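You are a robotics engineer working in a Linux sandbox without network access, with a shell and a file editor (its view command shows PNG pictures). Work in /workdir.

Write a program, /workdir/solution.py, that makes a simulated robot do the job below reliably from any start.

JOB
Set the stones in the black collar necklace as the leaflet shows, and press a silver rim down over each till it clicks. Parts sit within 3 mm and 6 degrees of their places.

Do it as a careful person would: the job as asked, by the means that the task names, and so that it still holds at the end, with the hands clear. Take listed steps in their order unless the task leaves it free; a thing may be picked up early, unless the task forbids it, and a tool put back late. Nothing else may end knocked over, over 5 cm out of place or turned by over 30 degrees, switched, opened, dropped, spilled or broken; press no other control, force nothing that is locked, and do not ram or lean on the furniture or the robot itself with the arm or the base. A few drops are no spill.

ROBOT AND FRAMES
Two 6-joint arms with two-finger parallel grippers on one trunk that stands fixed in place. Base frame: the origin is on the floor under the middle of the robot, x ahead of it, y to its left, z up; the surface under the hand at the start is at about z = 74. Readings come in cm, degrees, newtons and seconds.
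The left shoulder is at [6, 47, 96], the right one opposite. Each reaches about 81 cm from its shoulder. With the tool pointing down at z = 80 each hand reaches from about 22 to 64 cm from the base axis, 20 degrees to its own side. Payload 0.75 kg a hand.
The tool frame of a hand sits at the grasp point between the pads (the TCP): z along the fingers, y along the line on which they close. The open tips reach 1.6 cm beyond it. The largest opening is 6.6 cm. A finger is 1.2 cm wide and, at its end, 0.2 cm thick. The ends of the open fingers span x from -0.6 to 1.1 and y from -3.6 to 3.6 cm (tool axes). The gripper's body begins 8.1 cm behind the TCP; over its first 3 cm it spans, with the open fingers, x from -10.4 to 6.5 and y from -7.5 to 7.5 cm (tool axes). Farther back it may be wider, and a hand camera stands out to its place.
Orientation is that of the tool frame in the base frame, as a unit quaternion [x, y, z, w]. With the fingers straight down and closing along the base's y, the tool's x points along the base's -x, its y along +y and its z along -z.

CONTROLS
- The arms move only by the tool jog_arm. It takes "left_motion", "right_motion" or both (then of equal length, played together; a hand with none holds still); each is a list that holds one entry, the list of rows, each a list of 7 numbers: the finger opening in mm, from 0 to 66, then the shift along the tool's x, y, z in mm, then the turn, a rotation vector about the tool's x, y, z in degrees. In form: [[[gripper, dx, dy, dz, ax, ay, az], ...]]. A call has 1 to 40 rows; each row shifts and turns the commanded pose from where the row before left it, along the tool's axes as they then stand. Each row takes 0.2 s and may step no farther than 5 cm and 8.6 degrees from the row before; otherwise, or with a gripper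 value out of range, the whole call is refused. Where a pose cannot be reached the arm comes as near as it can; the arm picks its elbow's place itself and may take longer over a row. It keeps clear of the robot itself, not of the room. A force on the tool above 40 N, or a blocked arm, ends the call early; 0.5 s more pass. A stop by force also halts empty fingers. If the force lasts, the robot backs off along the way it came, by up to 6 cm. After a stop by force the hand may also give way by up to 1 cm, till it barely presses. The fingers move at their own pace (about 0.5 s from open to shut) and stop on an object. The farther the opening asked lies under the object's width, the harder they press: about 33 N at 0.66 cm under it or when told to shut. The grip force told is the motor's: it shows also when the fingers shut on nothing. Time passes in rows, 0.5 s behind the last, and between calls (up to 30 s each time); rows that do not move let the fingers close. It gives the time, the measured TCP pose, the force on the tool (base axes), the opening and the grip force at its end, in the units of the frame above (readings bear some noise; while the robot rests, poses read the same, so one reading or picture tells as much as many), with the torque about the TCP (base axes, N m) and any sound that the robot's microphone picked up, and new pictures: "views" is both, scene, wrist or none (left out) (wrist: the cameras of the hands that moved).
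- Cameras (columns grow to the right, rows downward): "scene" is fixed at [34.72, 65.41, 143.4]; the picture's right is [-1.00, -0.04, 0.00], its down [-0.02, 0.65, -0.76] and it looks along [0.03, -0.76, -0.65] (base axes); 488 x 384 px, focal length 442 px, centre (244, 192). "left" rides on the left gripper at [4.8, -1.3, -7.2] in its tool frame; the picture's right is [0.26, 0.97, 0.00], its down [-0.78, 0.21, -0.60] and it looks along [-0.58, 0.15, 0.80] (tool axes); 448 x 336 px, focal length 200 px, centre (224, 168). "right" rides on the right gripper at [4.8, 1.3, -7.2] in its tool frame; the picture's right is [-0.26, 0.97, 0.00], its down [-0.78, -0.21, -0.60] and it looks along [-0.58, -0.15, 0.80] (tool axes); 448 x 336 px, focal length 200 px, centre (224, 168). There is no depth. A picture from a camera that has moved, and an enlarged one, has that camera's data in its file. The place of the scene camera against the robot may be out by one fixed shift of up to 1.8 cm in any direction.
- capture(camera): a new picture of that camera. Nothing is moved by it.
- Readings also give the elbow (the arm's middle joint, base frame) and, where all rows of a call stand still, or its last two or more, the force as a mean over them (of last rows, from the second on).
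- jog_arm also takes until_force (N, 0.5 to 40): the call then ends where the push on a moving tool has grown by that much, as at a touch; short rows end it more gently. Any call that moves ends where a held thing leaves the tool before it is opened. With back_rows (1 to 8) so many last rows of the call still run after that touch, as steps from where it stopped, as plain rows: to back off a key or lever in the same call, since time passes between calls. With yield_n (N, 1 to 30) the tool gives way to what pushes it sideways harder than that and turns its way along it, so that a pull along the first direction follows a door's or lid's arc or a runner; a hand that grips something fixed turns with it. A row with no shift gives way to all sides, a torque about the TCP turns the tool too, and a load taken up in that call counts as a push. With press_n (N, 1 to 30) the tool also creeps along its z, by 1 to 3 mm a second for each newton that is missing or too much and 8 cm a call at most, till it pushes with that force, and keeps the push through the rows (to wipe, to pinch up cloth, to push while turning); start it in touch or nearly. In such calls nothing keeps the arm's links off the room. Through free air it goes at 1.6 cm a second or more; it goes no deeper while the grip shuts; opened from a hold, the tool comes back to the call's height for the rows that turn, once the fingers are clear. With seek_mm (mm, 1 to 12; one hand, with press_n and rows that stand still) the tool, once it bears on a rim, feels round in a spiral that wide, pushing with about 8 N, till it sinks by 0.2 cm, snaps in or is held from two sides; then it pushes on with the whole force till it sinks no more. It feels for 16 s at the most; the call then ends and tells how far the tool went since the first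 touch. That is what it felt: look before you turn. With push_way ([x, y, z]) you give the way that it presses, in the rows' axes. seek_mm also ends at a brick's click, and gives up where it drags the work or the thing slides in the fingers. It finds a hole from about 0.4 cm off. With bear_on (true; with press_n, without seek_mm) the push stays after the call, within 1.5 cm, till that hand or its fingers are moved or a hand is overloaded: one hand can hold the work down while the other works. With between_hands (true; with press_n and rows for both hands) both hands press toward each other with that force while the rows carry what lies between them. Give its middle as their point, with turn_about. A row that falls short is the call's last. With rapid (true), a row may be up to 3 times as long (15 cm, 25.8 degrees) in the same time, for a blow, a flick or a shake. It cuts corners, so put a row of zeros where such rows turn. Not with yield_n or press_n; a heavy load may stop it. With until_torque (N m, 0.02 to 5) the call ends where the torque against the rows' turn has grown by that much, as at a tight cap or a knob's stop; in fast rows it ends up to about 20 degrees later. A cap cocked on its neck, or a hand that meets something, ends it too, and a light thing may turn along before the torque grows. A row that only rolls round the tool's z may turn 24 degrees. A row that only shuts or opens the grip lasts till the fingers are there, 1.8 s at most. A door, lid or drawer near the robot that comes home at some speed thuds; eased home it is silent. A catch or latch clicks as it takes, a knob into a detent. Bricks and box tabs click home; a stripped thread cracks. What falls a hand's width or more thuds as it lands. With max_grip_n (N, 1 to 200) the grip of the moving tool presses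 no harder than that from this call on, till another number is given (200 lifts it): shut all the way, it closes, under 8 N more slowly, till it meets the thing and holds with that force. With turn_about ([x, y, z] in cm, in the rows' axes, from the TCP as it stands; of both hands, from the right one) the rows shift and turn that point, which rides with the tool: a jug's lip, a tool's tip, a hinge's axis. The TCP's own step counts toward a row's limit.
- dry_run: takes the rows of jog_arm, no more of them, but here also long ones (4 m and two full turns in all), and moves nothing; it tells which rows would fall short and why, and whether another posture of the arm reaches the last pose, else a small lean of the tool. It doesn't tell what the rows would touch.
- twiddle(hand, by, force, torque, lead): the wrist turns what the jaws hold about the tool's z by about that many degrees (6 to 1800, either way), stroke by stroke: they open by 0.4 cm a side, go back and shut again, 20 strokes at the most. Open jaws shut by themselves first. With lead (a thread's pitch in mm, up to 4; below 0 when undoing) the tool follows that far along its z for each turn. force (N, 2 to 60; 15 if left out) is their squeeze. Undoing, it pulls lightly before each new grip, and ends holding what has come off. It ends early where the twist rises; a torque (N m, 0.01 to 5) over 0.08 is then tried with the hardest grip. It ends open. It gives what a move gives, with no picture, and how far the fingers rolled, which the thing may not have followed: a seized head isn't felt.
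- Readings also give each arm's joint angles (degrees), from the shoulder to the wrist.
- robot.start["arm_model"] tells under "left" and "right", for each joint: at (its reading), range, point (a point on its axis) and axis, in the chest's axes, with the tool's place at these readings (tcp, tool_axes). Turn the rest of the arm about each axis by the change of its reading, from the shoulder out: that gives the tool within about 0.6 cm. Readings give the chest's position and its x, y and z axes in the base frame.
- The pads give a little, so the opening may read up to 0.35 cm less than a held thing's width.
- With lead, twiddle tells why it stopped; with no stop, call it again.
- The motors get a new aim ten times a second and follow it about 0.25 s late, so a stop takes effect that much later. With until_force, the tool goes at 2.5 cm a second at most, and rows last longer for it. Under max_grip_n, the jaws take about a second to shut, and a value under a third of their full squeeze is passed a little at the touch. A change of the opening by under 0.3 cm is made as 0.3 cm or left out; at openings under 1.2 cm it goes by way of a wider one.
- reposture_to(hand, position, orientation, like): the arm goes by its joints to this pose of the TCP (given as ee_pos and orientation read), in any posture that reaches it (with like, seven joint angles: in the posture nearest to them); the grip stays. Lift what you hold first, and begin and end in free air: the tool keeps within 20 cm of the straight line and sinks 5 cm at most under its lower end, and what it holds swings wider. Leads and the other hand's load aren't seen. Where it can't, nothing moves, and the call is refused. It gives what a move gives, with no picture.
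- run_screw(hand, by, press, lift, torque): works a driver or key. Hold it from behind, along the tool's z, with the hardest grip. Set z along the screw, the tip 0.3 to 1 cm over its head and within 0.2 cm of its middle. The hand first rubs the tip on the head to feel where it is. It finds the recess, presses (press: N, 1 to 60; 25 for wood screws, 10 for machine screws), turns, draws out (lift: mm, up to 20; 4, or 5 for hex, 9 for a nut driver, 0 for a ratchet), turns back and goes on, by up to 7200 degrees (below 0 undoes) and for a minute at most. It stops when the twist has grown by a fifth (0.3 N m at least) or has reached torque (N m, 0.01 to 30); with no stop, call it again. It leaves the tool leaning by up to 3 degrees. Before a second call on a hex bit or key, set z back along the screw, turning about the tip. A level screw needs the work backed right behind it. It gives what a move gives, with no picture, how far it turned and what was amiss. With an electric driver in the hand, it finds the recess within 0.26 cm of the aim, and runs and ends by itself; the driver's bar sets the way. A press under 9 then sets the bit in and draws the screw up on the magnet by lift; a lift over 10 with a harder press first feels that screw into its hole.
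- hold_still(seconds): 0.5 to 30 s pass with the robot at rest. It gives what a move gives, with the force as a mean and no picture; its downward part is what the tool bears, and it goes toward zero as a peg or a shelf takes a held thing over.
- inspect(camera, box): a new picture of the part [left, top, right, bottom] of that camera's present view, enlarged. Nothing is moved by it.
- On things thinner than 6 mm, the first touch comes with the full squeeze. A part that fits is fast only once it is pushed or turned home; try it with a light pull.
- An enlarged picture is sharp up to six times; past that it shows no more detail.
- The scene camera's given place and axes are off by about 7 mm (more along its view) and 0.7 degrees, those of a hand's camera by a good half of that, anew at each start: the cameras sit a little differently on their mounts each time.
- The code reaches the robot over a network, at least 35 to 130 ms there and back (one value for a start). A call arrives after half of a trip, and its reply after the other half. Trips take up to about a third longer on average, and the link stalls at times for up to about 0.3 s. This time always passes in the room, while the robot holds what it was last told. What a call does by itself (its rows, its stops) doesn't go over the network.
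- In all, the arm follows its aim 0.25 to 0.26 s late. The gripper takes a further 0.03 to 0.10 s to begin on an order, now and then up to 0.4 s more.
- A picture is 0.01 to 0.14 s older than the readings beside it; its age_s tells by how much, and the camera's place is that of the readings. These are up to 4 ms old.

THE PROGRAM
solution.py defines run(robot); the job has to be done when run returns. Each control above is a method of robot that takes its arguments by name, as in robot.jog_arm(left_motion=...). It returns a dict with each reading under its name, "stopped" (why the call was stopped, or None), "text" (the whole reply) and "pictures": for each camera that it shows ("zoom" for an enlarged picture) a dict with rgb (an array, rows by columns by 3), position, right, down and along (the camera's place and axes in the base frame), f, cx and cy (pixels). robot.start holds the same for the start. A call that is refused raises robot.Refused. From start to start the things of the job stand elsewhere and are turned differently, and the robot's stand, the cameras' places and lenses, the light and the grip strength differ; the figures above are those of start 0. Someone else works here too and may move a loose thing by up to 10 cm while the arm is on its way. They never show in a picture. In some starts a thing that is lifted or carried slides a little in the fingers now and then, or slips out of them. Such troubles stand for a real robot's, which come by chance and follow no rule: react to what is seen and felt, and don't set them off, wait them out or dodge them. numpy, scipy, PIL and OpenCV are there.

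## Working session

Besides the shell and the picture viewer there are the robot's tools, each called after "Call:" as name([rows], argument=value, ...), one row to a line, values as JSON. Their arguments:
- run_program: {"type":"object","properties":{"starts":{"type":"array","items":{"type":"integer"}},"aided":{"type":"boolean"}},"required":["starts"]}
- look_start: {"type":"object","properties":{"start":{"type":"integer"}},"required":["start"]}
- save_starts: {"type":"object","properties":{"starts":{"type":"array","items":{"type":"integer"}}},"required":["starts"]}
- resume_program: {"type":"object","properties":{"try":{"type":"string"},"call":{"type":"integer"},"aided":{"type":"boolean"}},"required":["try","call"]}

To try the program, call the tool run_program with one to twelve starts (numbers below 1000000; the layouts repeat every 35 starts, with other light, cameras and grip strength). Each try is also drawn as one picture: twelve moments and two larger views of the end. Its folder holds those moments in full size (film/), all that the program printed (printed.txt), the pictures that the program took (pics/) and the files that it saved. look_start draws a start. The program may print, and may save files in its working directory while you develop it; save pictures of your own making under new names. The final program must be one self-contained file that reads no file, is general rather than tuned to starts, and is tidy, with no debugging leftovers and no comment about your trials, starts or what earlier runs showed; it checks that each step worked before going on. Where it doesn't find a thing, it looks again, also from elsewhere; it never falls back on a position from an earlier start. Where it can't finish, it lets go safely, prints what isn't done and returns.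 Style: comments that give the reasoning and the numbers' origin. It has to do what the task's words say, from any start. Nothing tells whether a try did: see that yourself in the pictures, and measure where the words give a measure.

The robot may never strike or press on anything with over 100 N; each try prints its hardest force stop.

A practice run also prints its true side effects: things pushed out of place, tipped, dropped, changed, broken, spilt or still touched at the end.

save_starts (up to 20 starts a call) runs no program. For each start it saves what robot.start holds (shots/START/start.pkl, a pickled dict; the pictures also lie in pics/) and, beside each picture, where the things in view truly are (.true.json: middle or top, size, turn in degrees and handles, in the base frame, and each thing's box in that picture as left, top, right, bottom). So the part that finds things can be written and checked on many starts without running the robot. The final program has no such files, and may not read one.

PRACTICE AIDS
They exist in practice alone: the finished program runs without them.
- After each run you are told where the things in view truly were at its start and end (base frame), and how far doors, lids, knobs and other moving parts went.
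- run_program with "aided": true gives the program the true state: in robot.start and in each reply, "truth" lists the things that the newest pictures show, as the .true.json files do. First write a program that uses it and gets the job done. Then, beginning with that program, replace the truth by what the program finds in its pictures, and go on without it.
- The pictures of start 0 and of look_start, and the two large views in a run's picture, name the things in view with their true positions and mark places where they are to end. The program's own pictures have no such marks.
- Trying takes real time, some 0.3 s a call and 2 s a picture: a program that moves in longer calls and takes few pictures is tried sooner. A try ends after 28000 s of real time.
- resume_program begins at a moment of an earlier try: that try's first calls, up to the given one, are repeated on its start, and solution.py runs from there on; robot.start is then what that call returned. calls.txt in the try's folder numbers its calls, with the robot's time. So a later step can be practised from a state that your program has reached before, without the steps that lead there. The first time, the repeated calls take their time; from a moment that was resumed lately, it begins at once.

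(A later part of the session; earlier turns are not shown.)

```bash
cd /workdir/dev; cat src/20_vision.py src/25_shapes.py
```

```text
# ---------------------------------------------------------------- pictures and outline fitting
# Everything is found by laying the outline of a known shape over a picture. An outline is a tuple of
# points, their tangents and the length that each point stands for. A pose is (position, axes).
ORIGIN = np.zeros(3), np.eye(3)


def shifted(pose, twist):
    """The pose shifted (cm) and turned about its own origin (degrees), both in base axes."""
    return pose[0] + twist[:3], rotation(twist[3:]) @ pose[1]


def twist_between(pose, other):
    return np.r_[other[0] - pose[0], rotation_vector(other[1] @ pose[1].T)]


def compose(outer, inner):
    return outer[0] + outer[1] @ inner[0], outer[1] @ inner[1]


def relative(outer, pose):
    return outer[1].T @ (pose[0] - outer[0]), outer[1].T @ pose[1]


def polyline(points, spacing):
    """Outline along the straight pieces between the points."""
    pieces = []
    for a, b in zip(points[:-1], points[1:]):
        a, b = np.asarray(a, float), np.asarray(b, float)
        n = int(np.ceil(np.linalg.norm(b - a) / spacing))
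        pieces.append((a + np.outer((np.arange(n) + .5) / n, b - a), np.tile(unit(b - a), (n, 1)),
                       np.full(n, np.linalg.norm(b - a) / n)))
    return joined(pieces)


def circle(centre, radius, spacing):
    n = int(np.ceil(2 * np.pi * radius / spacing))
    a = (np.arange(n) + .5) * 2 * np.pi / n
    return (centre + radius * np.c_[np.cos(a), np.sin(a), 0 * a], np.c_[-np.sin(a), np.cos(a), 0 * a],
            np.full(n, 2 * np.pi * radius / n))


def joined(outlines):
    return tuple(np.concatenate(column) for column in zip(*outlines))


def only(outline, keep):
    return tuple(column[keep] for column in outline)


def placed(outline, pose):
    return outline[0] @ pose[1].T + pose[0], outline[1] @ pose[1].T, outline[2]


def lookup(image, pixels):
    """Values of an image between its pixels; pixels has the shape (rows, columns, 2)."""
    return cv2.remap(image, pixels.astype(np.float32), None, cv2.INTER_LINEAR, borderMode=cv2.BORDER_REPLICATE)


class Picture:
    """A picture with its camera's pose and a mask of what the fingers leave free."""

    def __init__(self, shot, pose):
        self.rgb = np.ascontiguousarray(shot["rgb"])
        self.focal = shot["f"]
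        self.centre = np.array([shot["cx"], shot["cy"]]) - .5
        self.pose = pose
        self.smooth = cv2.GaussianBlur(self.rgb.astype(np.float32), (0, 0), .8)
        self.free = np.zeros(self.rgb.shape[:2], np.uint8)
        self.free[3:-3, 3:-3] = 1
        self.fields = {}

    def block(self, corners):
        """Mask out the convex hull of these points."""
        pixels = np.clip(self.project(corners), -2e4, 2e4).astype(np.int32)
        cv2.fillConvexPoly(self.free, cv2.convexHull(pixels), 0)

    def project(self, points):
        v = (points - self.pose[0]) @ self.pose[1]
        return v[..., :2] / np.maximum(v[..., 2:], .3) * self.focal + self.centre

    def ray(self, pixel):
        v = (np.asarray(pixel, float) - self.centre) / self.focal
        return unit(np.concatenate([v, np.ones(v.shape[:-1] + (1,))], -1) @ self.pose[1].T)

    def at_height(self, pixel, z):
        ray = self.ray(pixel)
        return self.pose[0] + ray * (z - self.pose[0][2]) / np.minimum(ray[..., 2:], -1e-3)

    def scale(self, point):
        """Pixels per cm at that point."""
        return self.focal / max((point - self.pose[0]) @ self.pose[1][:, 2], .3)

    def shows(self, points):
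        u, v = np.clip(self.project(points), 0, np.array(self.free.shape[::-1]) - 1).round().astype(int).T
        return self.free[v, u] > 0

    def trace(self, outline):
        """Pixels, unit normals and lengths (pixels) of an outline."""
        pixels = self.project(outline[0])
        along = (self.project(outline[0] + .01 * outline[1]) - pixels) * 100
        return pixels, unit(along)[:, ::-1] * [1, -1], np.linalg.norm(along, axis=1) * outline[2]

    def edges(self, pixels, normals, reach):
        """The best edge within reach along each normal: its offset and its contrast (0 for none)."""
        steps = np.arange(-np.ceil(reach) - 1, np.ceil(reach) + 1.1, .5)
        line = pixels[:, None] + steps[:, None] * normals[:, None]
        along = normals[:, None, ::-1] * [1, -1]
        profile = sum(lookup(self.smooth, line + k * along) for k in (-1.5, 0, 1.5)) / 3
        slope = np.linalg.norm(profile[:, 2:] - profile[:, :-2], axis=2) / (profile.mean((1, 2))[:, None] + 20)
        before, middle, after = slope[:, :-2], slope[:, 1:-1], slope[:, 2:]
        steps = steps[2:-2]
        merit = np.sqrt(np.minimum(middle, .3)) * np.exp(-(steps / reach) ** 2) * (middle >= before) * (middle > after)
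        best = np.arange(len(pixels)), merit.argmax(1)
        a, b, c = before[best], middle[best], after[best]
        offsets = steps[best[1]] + .25 * np.clip((a - c) / (a - 2 * b + c - 1e-9), -1, 1)
        return offsets, np.where(merit[best] > 0, b, 0)

    def field(self, cell):
        """Edge directions as doubled angles on a grid of so many pixels: near 1 in size on a clear edge."""
        if cell not in self.fields:
            tone = cv2.GaussianBlur(np.log(self.smooth + 20), (0, 0), .6 * cell)
            dx, dy = (cv2.Sobel(tone, cv2.CV_32F, *d, scale=cell / 8)[::cell, ::cell] for d in ((1, 0), (0, 1)))
            doubled = np.dstack([(dx * dx - dy * dy).sum(2), 2 * (dx * dy).sum(2)])
            size = np.linalg.norm(doubled, axis=2)
            # Only what stands out against its surroundings counts, so soft shadows drop out.
            self.fields[cell] = doubled / (size + .025 ** 2 + .6 * cv2.GaussianBlur(size, (0, 0), 2))[..., None]
        return self.fields[cell] * self.free[::cell, ::cell, None]

    def scores(self, outlines, reach, cell):
        """For each outline a map of the edge length that it covers when shifted by up to reach pixels."""
        n, field = int(np.ceil(reach / cell)), self.field(cell)
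        limit = np.array(field.shape[1::-1]) + n
        field = np.pad(field, ((2 * n, 2 * n), (2 * n, 2 * n), (0, 0)))
        for outline in outlines:
            pixels, normals, lengths = self.trace(outline)
            cells = np.round(pixels / cell).astype(int)
            near = ((cells >= -n) & (cells < limit)).all(1)
            if not near.any():
                yield np.zeros((2 * n + 1, 2 * n + 1))
                continue
            cells, (x, y) = cells[near], normals[near].T
            low, high = cells.min(0), cells.max(0) + 1
            template = np.zeros((*(high - low)[::-1], 2), np.float32)
            np.add.at(template, tuple((cells - low).T[::-1]), np.c_[x * x - y * y, 2 * x * y] * lengths[near, None])
            yield cv2.matchTemplate(field[low[1] + n:high[1] + 3 * n, low[0] + n:high[0] + 3 * n], template, cv2.TM_CCORR)

    def slide(self, outline_at, poses, reach, cell):
        """Shift each pose across the view, by up to reach cm, to where it fits best; gives the scores and the poses."""
        merits, found = [], []
        maps = self.scores([outline_at(pose) for pose in poses], reach * self.scale(poses[0][0]), cell)
        for (position, axes), scores in zip(poses, maps):
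            shift = (np.array(cv2.minMaxLoc(scores)[3]) - len(scores) // 2) * cell
            merits.append(scores.max() / self.scale(poses[0][0]))
            found.append((position + self.pose[1][:, :2] @ shift / self.scale(position), axes))
        return np.array(merits), found

    def best_slide(self, outline_at, poses, reach, cell):
        merits, found = self.slide(outline_at, poses, reach, cell)
        return found[merits.argmax()]

    def levelled(self, middle, half_width, scale):
        """The view round a point as if the camera looked straight down, with so many pixels to the cm there."""
        size, height = int(2 * half_width * scale), self.pose[0][2] - middle[2]
        axes = turn(0, 180)
        centre = size / 2 - (middle - self.pose[0]) @ axes[:, :2] * scale
        grid = np.stack(np.meshgrid(*[np.arange(size) + .5] * 2), -1)
        pixels = self.project(self.pose[0] + np.dstack([(grid - centre) / scale, np.full((size, size), height)]) @ axes.T)
        rgb = cv2.GaussianBlur(self.rgb, (0, 0), max(.4 * self.scale(middle) / scale, .1))
        level = Picture(dict(rgb=lookup(rgb, pixels), f=scale * height, cx=centre[0], cy=centre[1]), (self.pose[0], axes))
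        level.free = cv2.erode(lookup(self.free, pixels), np.ones((3, 3)))
        return level


@dataclass
class Fit:
    pose: tuple
    information: np.ndarray  # of the twist, from the edges alone
    length: float            # cm of outline in view
    matched: float           # cm of it that lie on an edge


def align(picture, outline_at, pose, spread, reaches, expected=None):
    """Pull a rigid outline onto the picture's edges; spread is how far (cm, degrees) it may lie from expected."""
    expected = expected or pose
    prior = np.diag(1 / np.square(spread)) if np.ndim(spread) == 1 else np.linalg.inv(spread)
    for reach in reaches:
        outline = outline_at(pose)
        outline = only(outline, picture.shows(outline[0]))
        if len(outline[0]) < 8:
            return Fit(pose, np.zeros((6, 6)), 0, 0)
        pixels, normals, lengths = picture.trace(outline)
        offsets, contrast = picture.edges(pixels, normals, reach)
        local = (outline[0] - picture.pose[0]) @ picture.pose[1]
        pull = np.c_[normals, -(normals * local[:, :2]).sum(1) / local[:, 2]] * picture.focal / local[:, 2:]
        pull = pull @ picture.pose[1].T
        slopes = np.c_[pull, np.radians(np.cross(outline[0] - pose[0], pull))]
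        # Edge errors hang together over some 20 pixels, so that length counts as one sample of 0.5 pixels.
        clear = contrast ** 2 / (contrast ** 2 + .03 ** 2)
        trust = clear * lengths / 20 / .5 ** 2
        off, twist = twist_between(expected, pose), np.zeros(6)
        for _ in range(4):
            miss = offsets - slopes @ twist
            weights = trust / (1 + (miss / max(.6, reach / 3)) ** 2) ** 2
            information = slopes.T @ (slopes * weights[:, None])
            twist = np.linalg.solve(information + prior, slopes.T @ (weights * offsets) - prior @ off)
        pose = shifted(pose, twist)
    near = np.exp(-((offsets - slopes @ twist) / max(1.2, reach / 2)) ** 2)
    scale = picture.scale(pose[0])
    return Fit(pose, information, lengths.sum() / scale, (clear * near * lengths).sum() / scale)

# ---------------------------------------------------------------- the work's shapes
# All measured in enlarged pictures. The collar's frame lies on the board's top under the middle of the wooden
# disc that the collar is laid round; its x points to the disc's key, away from the cups.
BOARD_THICK, BOARD_MIDDLE, BOARD_HALF = 1.1, np.array([-3.5, 0]), np.array([12., 28])
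PLATE_TOP, CUP_FLOOR, DISC_TOP, CUP_TOP = .32, .4, .45, .8
DISC_RADIUS, CUP_CIRCLE, CUP_WALL = 6., 8., .19
CUP_ANGLES = (0, 27, 51.45, 73.95)
STONE_RADII = (1.3, 1.1, .95, .8)


def on_collar(angle, radius, z):
    a = np.radians(angle)
    return np.stack([-radius * np.cos(a), radius * np.sin(a), z + 0 * a], -1)


def collar_outline():
    key = [[6.1, 1.43, DISC_TOP], [7, 1.43, DISC_TOP], [7, -1.43, DISC_TOP], [6.1, -1.43, DISC_TOP]]
    angles = np.linspace(-75, 75, 61)
    edge = on_collar(angles, np.interp(abs(angles), range(0, 76, 15), (9.96, 9.92, 9.8, 9.7, 9.58, 9.41)), PLATE_TOP)
    end = np.array([[-.79, 8.62, PLATE_TOP], [.6, 6.87, PLATE_TOP]])
    pieces = [polyline(points, .3) for points in (key, np.vstack([end[::-1] * [1, -1, 1], edge, end]))]
    disc = circle([0, 0, DISC_TOP], DISC_RADIUS, .3)
    pieces.append(only(disc, disc[0][:, 0] < 0))
    for angle, radius in zip(CUP_ANGLES, STONE_RADII):
        pieces += [circle(on_collar(a, CUP_CIRCLE, CUP_TOP), radius + CUP_WALL, .25) for a in {angle, -angle}]
    return joined(pieces)


COLLAR = collar_outline()


class Kind:
    """A turned part, given by its profile as (radius, height) corners; its frame lies in the middle of its base."""

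    def __init__(self, name, size, profile, creases, hue=None):
        self.name, self.size, self.hue = name, size, hue
        self.profile, self.creases = np.array(profile), creases
        self.radius, self.height = self.profile.max(0)
        self.solid = np.zeros((150, 200), np.uint8)  # the section, in tenths of a mm
        cv2.fillPoly(self.solid, [np.round(np.vstack([self.profile * [-1, 1], self.profile[::-1]]) * 100).astype(int)
                                  if hue else np.round(self.profile * 100).astype(int)], 1)
        self.solid = cv2.erode(self.solid, np.ones((3, 3)))
        self.solid[0] = 0
        self.views = {}

    def view(self, angle):
        """The outline for an eye in the x-z plane, that many degrees off the axis."""
        if angle not in self.views:
            eye = turn(1, angle)[:, 2]
            pieces = [circle([0, 0, self.profile[i, 1]], self.profile[i, 0], .12) for i in self.creases]
            # A smooth face draws a line where it turns away from the eye.
            for a, b in zip(self.profile[:-1], self.profile[1:]):
                if b[1] - a[1] > .3 and abs(b[0] - a[0]) < .01 and eye[0] > .1:
                    pieces += [polyline([[0, s * a[0], a[1]], [0, s * b[0], b[1]]], .12) for s in (1, -1)]
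            if self.hue:
                stretch = np.array([self.radius - LEDGE] * 2 + [self.height - SHOULDER_HEIGHT])
                points, tangents, lengths = placed(circle(0, 1, .12), (0, turn(1, np.degrees(np.arctan2(*(eye / stretch)[::2])))))
                dome = (points * stretch + [0, 0, SHOULDER_HEIGHT], unit(tangents * stretch),
                        lengths * np.linalg.norm(tangents * stretch, axis=1))
                pieces.append(only(dome, points[:, 2] > .15))
            outline = joined(pieces)
            sight = outline[0][:, None] + np.arange(.04, 3.5, .03)[:, None] * eye
            radius, height = np.hypot(sight[..., 0], sight[..., 1]), sight[..., 2]
            hidden = self.solid[np.clip(height * 100, 0, 149).astype(int), np.clip(radius * 100, 0, 199).astype(int)]
            self.views[angle] = only(outline, ~hidden.any(1))
        return self.views[angle]

    def outline(self, pose, eye):
        sight = eye - pose[0] - pose[1][:, 2] * self.height / 2
        angle = 3 * int(round(angle_between(sight, pose[1][:, 2]) / 3))
        return placed(self.view(angle), (pose[0], axes_along(pose[1][:, 2], sight)))

    def rest_height(self, tilt):
        """Height of the grip point over level ground that the part touches with this tilt."""
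        radius, height = self.profile.T
        return (radius * abs(np.sin(np.radians(tilt))) + (GRIP_HEIGHT - height) * np.cos(np.radians(tilt))).max()

    def hull(self, pose, margin=0.):
        """Points whose convex hull holds the part."""
        rings = [circle([0, 0, z], self.radius + margin, .5)[0] for z in (-margin, self.height + margin)]
        return np.vstack(rings) @ pose[1].T + pose[0]


def axes_along(z, toward=(1., .01, .02)):
    """Axes with this z, and with x as near to the other direction as can be."""
    y = unit(np.cross(z, toward))
    return np.stack([np.cross(y, z), y, z], -1)


SHOULDER_HEIGHT, LEDGE, RIM_HEIGHT = .72, .2, .9
GRIP_HEIGHT = .5    # the grip point, on a part's axis: within its straight wall and about at its centre of mass


def grip_point(pose):
    return pose[0] + GRIP_HEIGHT * pose[1][:, 2]


def stone(name, size, hue):
    r, height = STONE_RADII[size], (1.3, 1.2, 1.2, 1.1)[size]
    a = np.radians(np.arange(0, 91, 10))
    dome = np.c_[(r - LEDGE) * np.cos(a), SHOULDER_HEIGHT + (height - SHOULDER_HEIGHT) * np.sin(a)]
    return Kind(name + " stone", size, [(r - .12, 0), (r, .11), (r, SHOULDER_HEIGHT), *dome], range(4), hue)


def rim(name, size):
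    r = STONE_RADII[size]
    profile = [(r + .275, 0), (r + .4, 0), (r + .4, .85), (r + .35, RIM_HEIGHT), (r - .15, RIM_HEIGHT), (r - .15, .7),
               (r + .2, .6)]
    return Kind(name + " rim", size, profile, (0, 1, 3, 4, 5))


# The leaflet's colours from the middle cup outward, with their hue on OpenCV's scale of 180.
STONES = [stone("large purple", 0, 149), stone("medium teal", 1, 86), stone("small red", 2, 3), stone("tiny blue", 3, 115)]
SPARES = [stone("medium yellow", 1, 20), stone("small green", 2, 58)]
RIMS = [rim(name, size) for size, name in enumerate(("large", "medium", "small", "tiny"))]
```

```bash
cd /workdir/dev; cat src/40_calibrate.py src/50_find.py; cat p1.py core.py; ls; ls ../runs | tail -20
```

```text
# ---------------------------------------------------------------- calibration
def finger_outline(opening):
    """The edges that the camera sees against the table: the fingers' ends and the two edges that run back."""
    pieces = []
    for side in (1, -1):
        inner_back, _, inner_front, outer_front = finger_section(side, opening, 0)
        far = finger_section(side, opening, 2)
        pieces.append(polyline([far[0], inner_back, inner_front, outer_front, far[3]], .08))
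    return joined(pieces)


def fit_mount(arm):
    """Correct the camera's place on the hand by where it sees the fingertips; says whether it found them."""
    tips = compose(arm.pose, (TIP_Z * UP, np.eye(3)))[0]
    picture = arm.look(tips, 3.6, margin=0)
    outline = finger_outline(arm.width)
    position, axes = picture.tool
    guesses = [(position + depth * picture.pose[1][:, 2], axes) for depth in (-.8, -.4, 0, .4, .8)]
    guess = picture.best_slide(lambda pose: placed(outline, pose), guesses, 1.3, 3)
    fit = align(picture, lambda pose: placed(outline, pose), guess, [1, 1, 1, .4, .4, .4], (8, 5, 3, 2, 2))
    if fit.matched < .75 * fit.length or fit.length < 6:
        return False
    arm.mount = relative(fit.pose, picture.pose)
    return True


def collar_at(pose):
    return placed(COLLAR, pose)


def search_collar(picture, middle, reach, turns):
    """The collar in a picture, within reach of a point and turned by one of these angles, or None."""
    level = picture.levelled(middle, reach + 11, 8)
    guesses = [(middle + height * UP, turn(2, angle)) for angle in turns for height in (-1, 0, 1)]
    scale = picture.scale(middle)
    merits, guesses = level.slide(collar_at, guesses, reach, 2)
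    fits = [align(picture, collar_at, guesses[i], [1, 1, 1, 4, 4, 4], (.5 * scale, .4 * scale, .25 * scale, .15 * scale, 3, 2, 2))
            for i in np.argsort(-merits)[:3]]
    best = max(fits, key=lambda fit: fit.matched)
    return best if best.matched > max(.6 * best.length, 20) else None


def calibrate(arms, room, sightings):
    """Find the joints' offsets and the collar's pose that explain all sightings (arm, picture, fit) best."""
    seen = []
    for arm, picture, fit, doubt in sightings:
        weights = np.linalg.cholesky(np.linalg.inv(np.linalg.inv(fit.information) + doubt)).T
        seen.append((arms.index(arm), picture.q, relative(picture.pose, fit.pose), weights))
    offsets = [arm.offsets for arm in arms]

    def misses(x):
        collar = x[:3], turn(2, x[3])
        # The task gives the table's height, and says that the wrist is out by degrees and the rest by less.
        out = [[(x[2] - TABLE_GUESS - BOARD_THICK) / .3], x[4:] / np.tile([1, 1, 1, 3, 3, 3], len(arms))]
        for i, q, in_camera, weights in seen:
            camera = compose(forward(arms[i].side, q + x[4 + 6 * i:10 + 6 * i]), arms[i].mount)
            out.append(weights @ twist_between(compose(camera, in_camera), collar))
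        return np.concatenate(out)

    first = np.r_[room.collar[0], rotation_vector(room.collar[1])[2], *offsets]
    x = least_squares(misses, first, loss="soft_l1", f_scale=2, max_nfev=12).x
    room.collar = x[:3], turn(2, x[3])
    for i, arm in enumerate(arms):
        arm.offsets = x[4 + 6 * i:10 + 6 * i]


TABLE_GUESS = 74.
# ---------------------------------------------------------------- finding the parts
def refit(picture, kind, pose, reach, spread):
    """The part's pose in a close picture, when it lies within reach (cm) of this one."""
    def outline_at(at):
        return kind.outline(at, picture.pose[0])

    scale, sight = picture.scale(pose[0]), unit(pose[0] - picture.pose[0])
    guesses = [(pose[0] + depth * spread[2] * sight, pose[1]) for depth in (-1, 0, 1)]
    guess = picture.best_slide(outline_at, guesses, reach, max(2, int(.05 * scale)))
    return align(picture, outline_at, guess, spread, np.maximum(np.array([.12, .09, .06, .045, .03, .03]) * scale, 1.5))


def track_collar(arm, room, picture):
    """The collar as this picture shows it to this arm, the parts on it masked."""
    for part in room.parts:
        if part.cup:
            picture.block(part.kind.hull(part.pose, .05))
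    scale = picture.scale(room.collar[0])
    guess = picture.best_slide(collar_at, [room.collar], 1, 2)
    return align(picture, collar_at, guess, 2 * arm.doubt(room.collar[0]) + np.diag([.1, .1, .1, .1, .1, .3]) ** 2,
                 (.2 * scale, .12 * scale, 3, 2, 2), room.collar)


def directions(tilts, spacing):
    """Unit vectors with these tilts from upright, about that many degrees apart all round."""
    return np.vstack([turn(2, np.linspace(0, 360, max(round(360 * np.sin(np.radians(tilt)) / spacing), 1), endpoint=False))
                      @ turn(1, tilt)[:, 2] for tilt in tilts])


def resting(room, kind, ray_from, point, axis):
    """The pose of a part with this axis that is seen at the point, when it lies on what is under it."""
    tilt = angle_between(axis, UP)
    if 12 < tilt < 70 and abs(room.beside_board(point)) < kind.radius + .5:
        z = room.board_top + .1  # it leans on the board's edge
    else:
        z = room.ground(point) + kind.rest_height(tilt) + (kind.height / 2 - GRIP_HEIGHT) * axis[2]
    middle = ray_from + (point - ray_from) * (z - ray_from[2]) / (point[2] - ray_from[2])
    return middle - axis * kind.height / 2, axes_along(axis)


def merit(fit):
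    """Outline that lies on edges speaks for a fit, and the rest against it; but faint edges are often missed."""
    return fit.matched - .4 * fit.length


def identify(pictures, room, kinds, point, axes, reach):
    """Which of the kinds lies near the point, and how: (kind, a fit for each picture), the best first."""
    tried = []
    for kind in kinds:
        merits, poses = zip(*[picture.slide(lambda pose: kind.outline(pose, picture.pose[0]),
                                            [resting(room, kind, picture.pose[0], point, axis) for axis in axes],
                                            reach, max(1, round(.08 * picture.scale(point)))) for picture in pictures])
        tried += [(total, kind, [found[i] for found in poses]) for i, total in enumerate(sum(merits))]
    tried.sort(key=lambda entry: -entry[0])
    best = []
    for _, kind, poses in tried:
        if all(kind is not other or angle_between(poses[0][1][:, 2], theirs[0][1][:, 2]) > 25 for other, theirs in best):
            best.append((kind, poses))
            if len(best) == 4:
                break
    return sorted([(kind, settle(pictures, kind, poses)) for kind, poses in best],
                  key=lambda entry: -sum(map(merit, entry[1])))


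def settle(pictures, kind, poses):
    """Fit a part in several pictures. They share its axis, but each has its own error of some mm in the place."""
    start, spread = poses, np.array([.3, .3, .3, 8, 8, 8])
    for reach in (.16, .12, .09, .06, .04, .03):
        fits = [align(picture, lambda at: kind.outline(at, picture.pose[0]), pose, spread,
                      [max(reach * picture.scale(pose[0]), 1.5)], (first[0], pose[1]))
                for picture, pose, first in zip(pictures, poses, start)]
        weights = [np.linalg.inv(np.linalg.inv(fit.information + np.diag(1 / spread ** 2))[3:, 3:] + np.eye(3)) for fit in fits]
        turns = [weight @ twist_between(poses[0], fit.pose)[3:] for weight, fit in zip(weights, fits)]
        axes = rotation(np.linalg.solve(sum(weights), sum(turns))) @ poses[0][1]
        poses = [(fit.pose[0] + (fit.pose[1] - axes)[:, 2] * kind.height / 2, axes) for fit in fits]
    return [Fit(pose, fit.information, fit.length, fit.matched) for pose, fit in zip(poses, fits)]


WOOD = np.array([1.16, 1, .78])  # red, green and blue of the table and the board in white light
SURVEY_SCALE = 12   # pixels to the cm in the levelled picture, about what the camera gives from the survey's height


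def balanced(picture):
    """The picture without its colour cast, which is told by the wood that fills most of it."""
    pixels = picture.smooth[::4, ::4].reshape(-1, 3)
    wood = pixels[(pixels.mean(1) > 50) & (pixels[:, 0] > 1.1 * pixels[:, 2])]
    gains = np.clip(WOOD / np.median(wood / wood[:, 1:2], 0), .88, 1.12) if len(wood) > 200 else 1
    return (picture.rgb * gains).astype(np.float32)


def colour_miss(picture, kind, pose):
    """How far (cm) the middle of a stone's colour lies from where this pose has it; infinite if it isn't there.
    Unlike its edges, the colour can't be mixed up with the cup's wall."""
    phases = np.radians(2 * kind.hue - np.array([0, 120, 240]))
    rgb = cv2.GaussianBlur(balanced(picture), (0, 0), .8)
    along, across = rgb @ np.cos(phases), abs(rgb @ np.sin(phases))
    tint = along - 1.3 * np.maximum(across - .2 * along, 0)  # full within 11 degrees of the hue, none from 44 on
    rings = np.vstack([circle([0, 0, max(z, CUP_TOP - CUP_FLOOR)], r + .01, .1)[0] for r, z in kind.profile])
    hull = cv2.convexHull(np.round(picture.project(rings @ pose[1].T + pose[0]) * 16).astype(np.int32))
    expected, scale = cv2.fillConvexPoly(np.zeros_like(picture.free), hull, 1, shift=4), picture.scale(pose[0])
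    near = cv2.distanceTransform(1 - expected, cv2.DIST_L2, 3) < .7 * scale
    expected = expected * picture.free > 0
    if expected.sum() < (kind.radius * scale) ** 2 or np.median(tint[expected]) < 9:
        return np.inf
    seen = (tint > max(.35 * np.median(tint[expected]), 7)) & near & (picture.free > 0)
    return np.linalg.norm(np.argwhere(seen).mean(0) - np.argwhere(expected).mean(0)) / scale


def colour_masks(picture, kinds):
    """Where the picture has each stone's colour."""
    hue, saturation, value = np.moveaxis(cv2.cvtColor(balanced(picture) / 255, cv2.COLOR_RGB2HSV), -1, 0)
    for kind in kinds:
        # The wood's own hue lies between red and yellow, so those two have to be strong to count.
        strength, width = (.6, 6) if kind.hue < 30 else (.26, 13)
        yield (abs((hue / 2 - kind.hue + 90) % 180 - 90) <= width) & (saturation > strength) & (value > .1)


def ring_spots(level):
    """Pixels round which edges run on all sides, as round a rim. Grain and the board's edge run one way only."""
    n = int(1.9 * SURVEY_SCALE)
    y, x = np.mgrid[-n:n + 1, -n:n + 1] / SURVEY_SCALE
    radius, angle, field = np.hypot(x, y) + 1e-9, 2 * np.arctan2(y, x), level.field(1).astype(np.float32)
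    sides = []
    for side in np.arange(4) * np.pi / 2:
        weights = ((radius > .5) & (radius < 1.8)) / radius * np.maximum(np.cos(angle - side), 0) ** 2
        sides.append(sum(cv2.filter2D(field[..., i], -1, weights * wave(angle)) for i, wave in enumerate((np.cos, np.sin)))
                     / weights.sum())
    roundness = np.min(sides, 0)
    return np.argwhere((roundness == cv2.dilate(roundness, np.ones((n + 9, n + 9)))) & (roundness > .05))[:, ::-1]


def spot_parts(picture, room, middle, on_collar_too):
    """The parts that a picture from high up shows whole."""
    level = picture.levelled(middle, 22, SURVEY_SCALE)
    spots = []
    for kind, mask in zip(STONES + SPARES, colour_masks(level, STONES + SPARES)):
        _, _, stats, pixels = cv2.connectedComponentsWithStats(cv2.morphologyEx(mask * level.free, cv2.MORPH_OPEN, np.ones((3, 3))))
        share = stats[:, cv2.CC_STAT_AREA] / (np.pi * (kind.radius * SURVEY_SCALE) ** 2)
        spots += [([kind], pixel) for pixel in pixels[(share > .3) & (share < 2.2)]]
    spots += [(RIMS, pixel) for pixel in ring_spots(level)
              if all(np.linalg.norm(pixel - stone) > 2 * SURVEY_SCALE for _, stone in spots)]
    parts = []
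    for kinds, pixel in spots:
        point = level.at_height(pixel, middle[2])
        if not room.on_table(point) or (room.beside_collar(point) < .5 and not on_collar_too) \
                or not picture.shows(circle(point, 1, 1)[0]).all():
            continue
        tilts = [0, 180] + [20, 35, 50] * int(abs(room.beside_board(point)) < 2.5)
        # A rim on its edge looks much like the board's edge, so it is only looked for away from there.
        tilts += [90] * int(kinds is not RIMS or abs(room.beside_board(point)) > 2.5)
        kind, (fit,) = identify([picture], room, kinds, point, directions(tilts, 25), .7)[0]
        if merit(fit) > (0 if kind.hue else 1.5):
            parts.append(Part(kind, fit.pose, merit(fit)))
    return parts


def crossing(pictures, points):
    """The point nearest to the sight lines from the pictures' cameras through these points."""
    across = [np.eye(3) - np.outer(*[unit(point - picture.pose[0])] * 2) for picture, point in zip(pictures, points)]
    return np.linalg.solve(sum(across) + 1e-3 * np.eye(3), sum(m @ point for m, point in zip(across, points)) + 1e-3 * points[0])
import sys,time,pickle
from core import *
from truth import truth
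class R: pass
K={k.name.replace(' rim',' silver rim'):k for k in STONES+RIMS+SPARES}
def mk(s):
    r=R(); r.start=pickle.load(open(f'../shots/{s}/start.pkl','rb')); j=Job(r); T=truth(s)
    b=[t for t in T if 'yellow' in t['name']]; c=[t for t in T if 'collar' in t['name']]
    B=np.array(b[0]['centre'][:2])+[7.5,-18.8] if b else np.array(c[0]['centre'][:2])-[1.5,0]
    B=np.round((B-[48.5,0])/5)*5+[48.5,0]
    room=j.room; room.collar=(np.r_[B+[3.5,0],75.1],np.eye(3))
    for n,o in (('medium yellow stone',(-7.5,18.8)),('small green stone',(5.5,24.1))): room.parts.append(Part(K[n],(np.r_[B+o,75.1],np.eye(3))))
    for t in T:
        k=K.get(t['name'])
        if k and k not in SPARES:
            c=np.array(t['centre']); l=c[:2]-B; d=abs(l)-[12,28]; n=np.eye(3)[d.argmax()]*np.sign(l[d.argmax()]); a=np.radians(t['tilt'])
            ax=np.sin(a)*n+np.cos(a)*UP; room.parts.append(Part(k,resting(room,k,c+20*UP,c,ax),examined=True))
    for a in j.arms: a.q=inverse(a.side,*parking(a))
    return j
if __name__=='__main__':
  for s in map(int,sys.argv[1:]):
    j=mk(s); room=j.room; out=[]; t0=time.time()
    for k in STONES+RIMS:
        for it in range(8):
            cups=j.open_cups(k); parts=sorted(j.loose([k]),key=lambda p:p.middle[1])
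            if not cups or not parts: break
            p,cup=parts[0],cups[0]; pl=Planner(j.arms,room,p,cup); b=pl.best(); tag='%s%s'%(k.name[0:2],'s' if k.hue else 'r')+('T%.0f'%p.tilt if p.tilt>3 else '')
            if b is None: out.append(tag+':NONE@%.0f,%.0f'%tuple(p.middle[:2])); p.cup=cup; continue
            sl=slant_of(p.axis@b.axes); put=pl.into_cup(b.arm,sl,b.pad)
            try:
                travel(type('A',(),dict(side=b.arm.side,q=b.arm.q,offsets=b.arm.offsets,joints_for=b.arm.joints_for,follow=lambda x:0)),room,(grip_point(p.pose)-b.axes@b.pad+4.2*UP,b.axes))
            except Failed: out.append('NOWAY')
            if put.cost<2*DETOUR:
                if b.cost>9 or p.tilt>60: out.append('%s:%s%.0f(%.0f/%.0f)'%(tag,b.arm.side[0],b.cost,slant_of(b.axes[2]),sl))
                p.cup=cup; p.pose=cup.pose(room.collar)
                if not k.hue:
                    pr=pressing(j.arms,room,p,b.arm); out.append('P:NONE' if pr is None else 'P%s%.0f/%.0f'%(pr.arm.side[0],slant_of(pr.axes[2]),pr.cost))
            else:
                put=pl.onto_table(b.arm,sl,b.pad); out.append('%s:%s%.0f LAY%d(%.0f>%.0f)'%(tag,b.arm.side[0],b.cost,put.tilt,slant_of(b.axes[2]),slant_of(put.axes[2])))
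                ax=put.axes@b.axes.T@p.axis if abs(put.tilt)>45 else UP; p.pose=resting(room,k,put.spot+20*UP,put.spot,ax)
    print(s,'%.0fs'%(time.time()-t0),' '.join(out),flush=True)
import glob,os
_d=os.path.dirname(__file__)
for _f in sorted(glob.glob(_d+'/src/[0-9]*.py')): exec(compile(open(_f).read(),_f,'exec'))
np.set_printoptions(suppress=True,precision=3,linewidth=220)
a1.py
a2.py
a3.py
a4.py
a5.py
a6.py
a7.py
a8.py
akin.py
b1.py
b2.py
b3.py
b4.py
b5.py
b6.py
build.sh
cal1.py
cal2.pkl
cal2.py
cal3.py
core.py
e1.py
e2.py
e3.py
e4.py
e5.py
explib.py
f1.py
f10.py
f2.py
f3.py
f4.py
f5.py
f6.py
f7.py
f8.py
f9.py
g1.py
g2.py
g3.py
geo.py
k1.py
kin.py
m.png
m1.png
mont.py
o1.txt
o2.txt
p1.py
plot.py
pm.py
scenes0.png
scenes1.png
scenes2.png
show.py
sm.py
src
src_v1
t1.py
t2.py
t3.py
t4.py
t5.py
t6.py
t7.py
truth.py
v1.py
v2.py
v3.py
v4.py
v5.pkl
v5.py
v6.pkl
v6.py
v7.py
v8.py
vis.py
x10.py
x11.py
x12.py
x13.py
x14.py
x15.py
x16.py
x17.py
x6.py
x7.py
x8.py
x9.py
xlib.py
xlog.py
xsetup.py
020_start26
020_start32
021_start13
021_start32
022_start13
022_start17
022_start32
023_start13
023_start17
024_start0
024_start12
024_start13
024_start33
025_start0
025_start10
025_start12
025_start13
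025_start21
025_start33
026_start13
```

```bash
cd /workdir/runs; cut -c1-230 025_start10/out.txt | head -120
```

```text
  69 ready [52.32  5.5  75.05] [-0.3  0.2 -0.6 -1.2  1.9 -3.9] [-0.4 -0.2  0.1  1.8 -1.4  3.8]
  96 survey [52.32  5.5  75.05] 46 metea 36,24 T46 m5; metea 30,19 T10 m10; smred 45,23 T177 m6; tiblu 39,31 T1 m6; meyel 41,24 T1 m7; merim 46,18 T2 m11; tiblu 32,13 T170 m4; merim 38,8 T13 m14; lapur 52,25 T4 m9; smgre 54,30 T3 
 103  identify #8 large  T0 m16.0 | large  T180 m11.6 | large  T139 m2.6 | large  T150 m1.0 0.83/18.9 0.80/19.3
 103 examined True large purple stone [52.1 24.8 75.7] T0 <large [52.1, 24.2, 75.8] T0>
 103 PLAN large purple stone [52.1 24.8 75.7] T0 cup 0 left cost 2.7 slant 27 lean 27 pad [-0.   0.   1.4] open 3.8
 108   refit take #9 0.79/20.1 [0.01 0.03 0.2 ] 0.3
 110   refit take #10 0.78/20.3 [-0.02 -0.01 -0.  ] 0.3
 114   took w -0.16 off pad [0.12 0.   0.02] tipgap 0.22
 118   refit lift #11 0.79/15.7 [-0.   -0.06  0.  ] 0.5
 118   lifted #12 0.78/15.4 0.79/15.5 0.01 1 tipgap 0.20
 122    over #13 0.72/15.5 0.80/14.5 0.09 4 collar 0.90/50.4 [0.06 0.05 3.6 ]
 124    over #14 0.75/15.5 0.80/15.2 0.09 2 collar 0.88/55.2 [-0.15  0.05  1.51]
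 125    over #15 0.70/15.5 0.75/14.9 0.11 2 collar 0.88/53.3 [ 0.19 -0.03  0.87]
 126    over #16 0.75/15.7 0.79/15.0 0.09 2 collar 0.89/53.3 [0.08 0.09 0.82]
 127    over #17 0.76/15.3 0.79/14.9 0.09 1 collar 0.88/54.9 [ 0.   -0.1   0.86]
 128    over #18 0.74/15.5 0.78/14.8 0.09 1 collar 0.88/53.6 [ 0.06 -0.07  0.84]
 129    over #19 0.76/15.7 0.84/15.3 0.12 6 collar 0.88/53.0 [0.03 0.07 0.78]
 134    collar 0.89/51.9 [-0.05  0.    0.11]
 134    colour 0.00 large purple stone #20
 134   SITS True large purple stone <large [44.1, 5.0, 76.2] T0>
 141  identify #21 medium T165 m1.3 | medium T14 m-0.3 | medium T170 m-0.8 | medium T151 m-0.8 0.49/14.8 0.40/16.1
 141 examined False medium teal stone [35.8 24.1 75. ] T46 <medium [35.7, 23.6, 75.2] T48>
 146 survey [35.78 24.09 75.03] 13 metea 30,19 T10 m10; smred 45,23 T177 m6; tiblu 39,31 T1 m6; meyel 41,24 T1 m7; merim 46,18 T2 m11; tiblu 32,13 T2 m5; merim 38,8 T13 m14; smgre 54,30 T3 m5; tirim 38,-5 T17 m8; smrim 38,-14 T2 m
 152  identify #23 medium T94 m2.9 | medium T167 m1.3 | medium T172 m-0.3 | medium T153 m-1.1 0.46/15.5 0.55/12.6
 152 examined True medium teal stone [36.2 24.6 76.2] T94 <medium [35.7, 23.6, 75.2] T48>
 152 PLAN medium teal stone [36.2 24.6 76.2] T94 cup 27 left cost 22.8 slant -63 lean 31 pad [0.68 0.   1.38] open 3.4
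 159   refit take #24 0.55/11.2 [ 0.34  0.76 -1.13] 2.1
 161   refit take #25 0.60/10.4 [ 0.01  0.75 -0.24] 0.7
 168   HALT stopped in row 1 (left hand): the force on the tool passed its limit at 57 N (the readings [-0.6  0.   1.9] heard None [36.05 25.85 76.76]
 168 !! Trying again: stopped in row 1 (left hand): the force on the tool passed its limit at 57 N (the readings are from after the stop); the commanded pose is now the measured one.
 179  identify #26 medium T1 m12.1 | medium T177 m5.8 | medium T147 m0.5 | medium T141 m-0.4 0.68/15.7 0.87/16.2
 179 examined True medium teal stone [35.3 24.2 74.6] T0 <medium [35.3, 23.8, 74.6] T0>
 179 PLAN medium teal stone [35.3 24.2 74.6] T0 cup 27 left cost 3.5 slant 0 lean 0 pad [0.36 0.   1.36] open 3.4
 184   refit take #27 0.80/16.3 [-0.01 -0.03  0.18] 0.1
 186   refit take #28 0.78/16.5 [ 0.01 -0.01  0.01] 0.4
 191   took w -0.14 off pad [-0.07  0.   -0.01] tipgap 0.25
 194   refit lift #29 0.90/11.7 [ 0.02 -0.01 -0.02] 0.2
 194   lifted #30 0.90/11.7 0.90/11.6 0.01 0 tipgap 0.27
 198    over #31 0.83/11.2 0.87/11.2 0.07 1 collar 0.79/61.7 [0.08 0.04 3.6 ]
 199    over #32 0.76/11.2 0.82/10.9 0.15 2 collar 0.78/64.5 [ 0.04 -0.01  1.42]
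 201    over #33 0.74/11.2 0.54/13.5 0.57 2 collar 0.78/63.8 [-0.03 -0.07  0.77]
 205    collar 0.77/60.5 [ 0.07 -0.05  0.16]
 205    colour 0.08 medium teal stone #34
 205   SITS True medium teal stone <medium [45.1, 8.6, 76.1] T0>
 217  identify #35 medium T0 m14.5 | medium T180 m11.6 | medium T151 m2.6 | medium T148 m1.9 0.86/15.9 0.85/15.7
 217 examined True medium teal stone [30.4 18.8 74.6] T0 <medium [30.4, 18.5, 74.6] T0>
 217 PLAN medium teal stone [30.4 18.8 74.6] T0 cup -27 left cost 2.7 slant 27 lean 27 pad [-0.   0.   1.4] open 3.4
 224   refit take #36 0.77/17.0 [ 0.01 -0.06  0.14] 0.1
 226   refit take #37 0.79/17.2 [ 0.01 -0.    0.02] 0.5
 231   took w -0.14 off pad [-0.08  0.    0.01] tipgap 0.30
 235   refit lift #38 0.77/13.4 [ 0.02 -0.   -0.04] 1.1
 235   lifted #39 0.74/13.1 0.81/12.9 0.06 4 tipgap 0.32
 242    over #40 0.78/13.0 0.87/12.6 0.11 4 collar 0.90/28.1 [ 0.12 -0.23  3.64]
 243    over #41 0.84/13.0 0.85/13.0 0.04 1 collar 0.90/28.3 [0.02 0.01 1.57]
 245    over #42 0.85/13.1 0.87/12.6 0.04 2 collar 0.91/28.4 [-0.04  0.03  0.6 ]
 250    collar 0.90/30.0 [-0.01  0.14  0.07]
 250    colour 0.09 medium teal stone #43
 250   SITS True medium teal stone <medium [45.0, 1.4, 76.1] T0>
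 256  identify #44 small  T0 m13.9 | small  T180 m10.2 | small  T39 m3.8 | small  T141 m3.5 0.91/14.0 0.90/13.6
 256 examined True small red stone [45.1 23.1 75.7] T0 <small [45.1, 22.6, 75.7] T0>
 256 PLAN small red stone [45.1 23.1 75.7] T0 cup 51.45 left cost 2.8 slant 27 lean 27 pad [-0.   0.   1.4] open 3.1
 261   refit take #45 0.83/14.5 [0.03 0.08 0.16] 0.1
 262   refit take #46 0.80/14.7 [-0.05  0.01 -0.01] 0.2
 268   took w -0.14 off pad [-0.04  0.    0.27] tipgap 0.51
 271   refit lift #47 0.74/11.1 [0.01 0.01 0.01] 0.2
 271   lifted #48 0.75/11.0 0.78/10.6 0.03 2 tipgap 0.50
 278    over #49 0.79/11.0 0.84/10.4 0.13 3 collar 0.84/25.0 [ 0.16 -0.14  3.74]
 280    over #50 0.79/10.8 0.82/10.8 0.15 1 collar 0.86/27.2 [ 0.01 -0.11  1.42]
 281    over #51 0.76/10.7 0.79/10.7 0.17 0 collar 0.88/27.7 [ 0.05 -0.07  0.93]
 286    collar 0.85/24.8 [-0.06 -0.13  0.08]
 286    colour 0.02 small red stone #52
 286   SITS True small red stone <small [47.1, 11.2, 76.1] T0>
 292 !! Trying again: no free way.
 295 !! Trying again: no free way.
 298 !! Trying again: no free way.
 301 !! Trying again: no free way.
 303 !! Trying again: no free way.
 306 !! Trying again: no free way.
 309 !! Trying again: no free way.
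 312 !! Trying again: no free way.
 314 !! Trying again: no free way.
 316 ABORT
```

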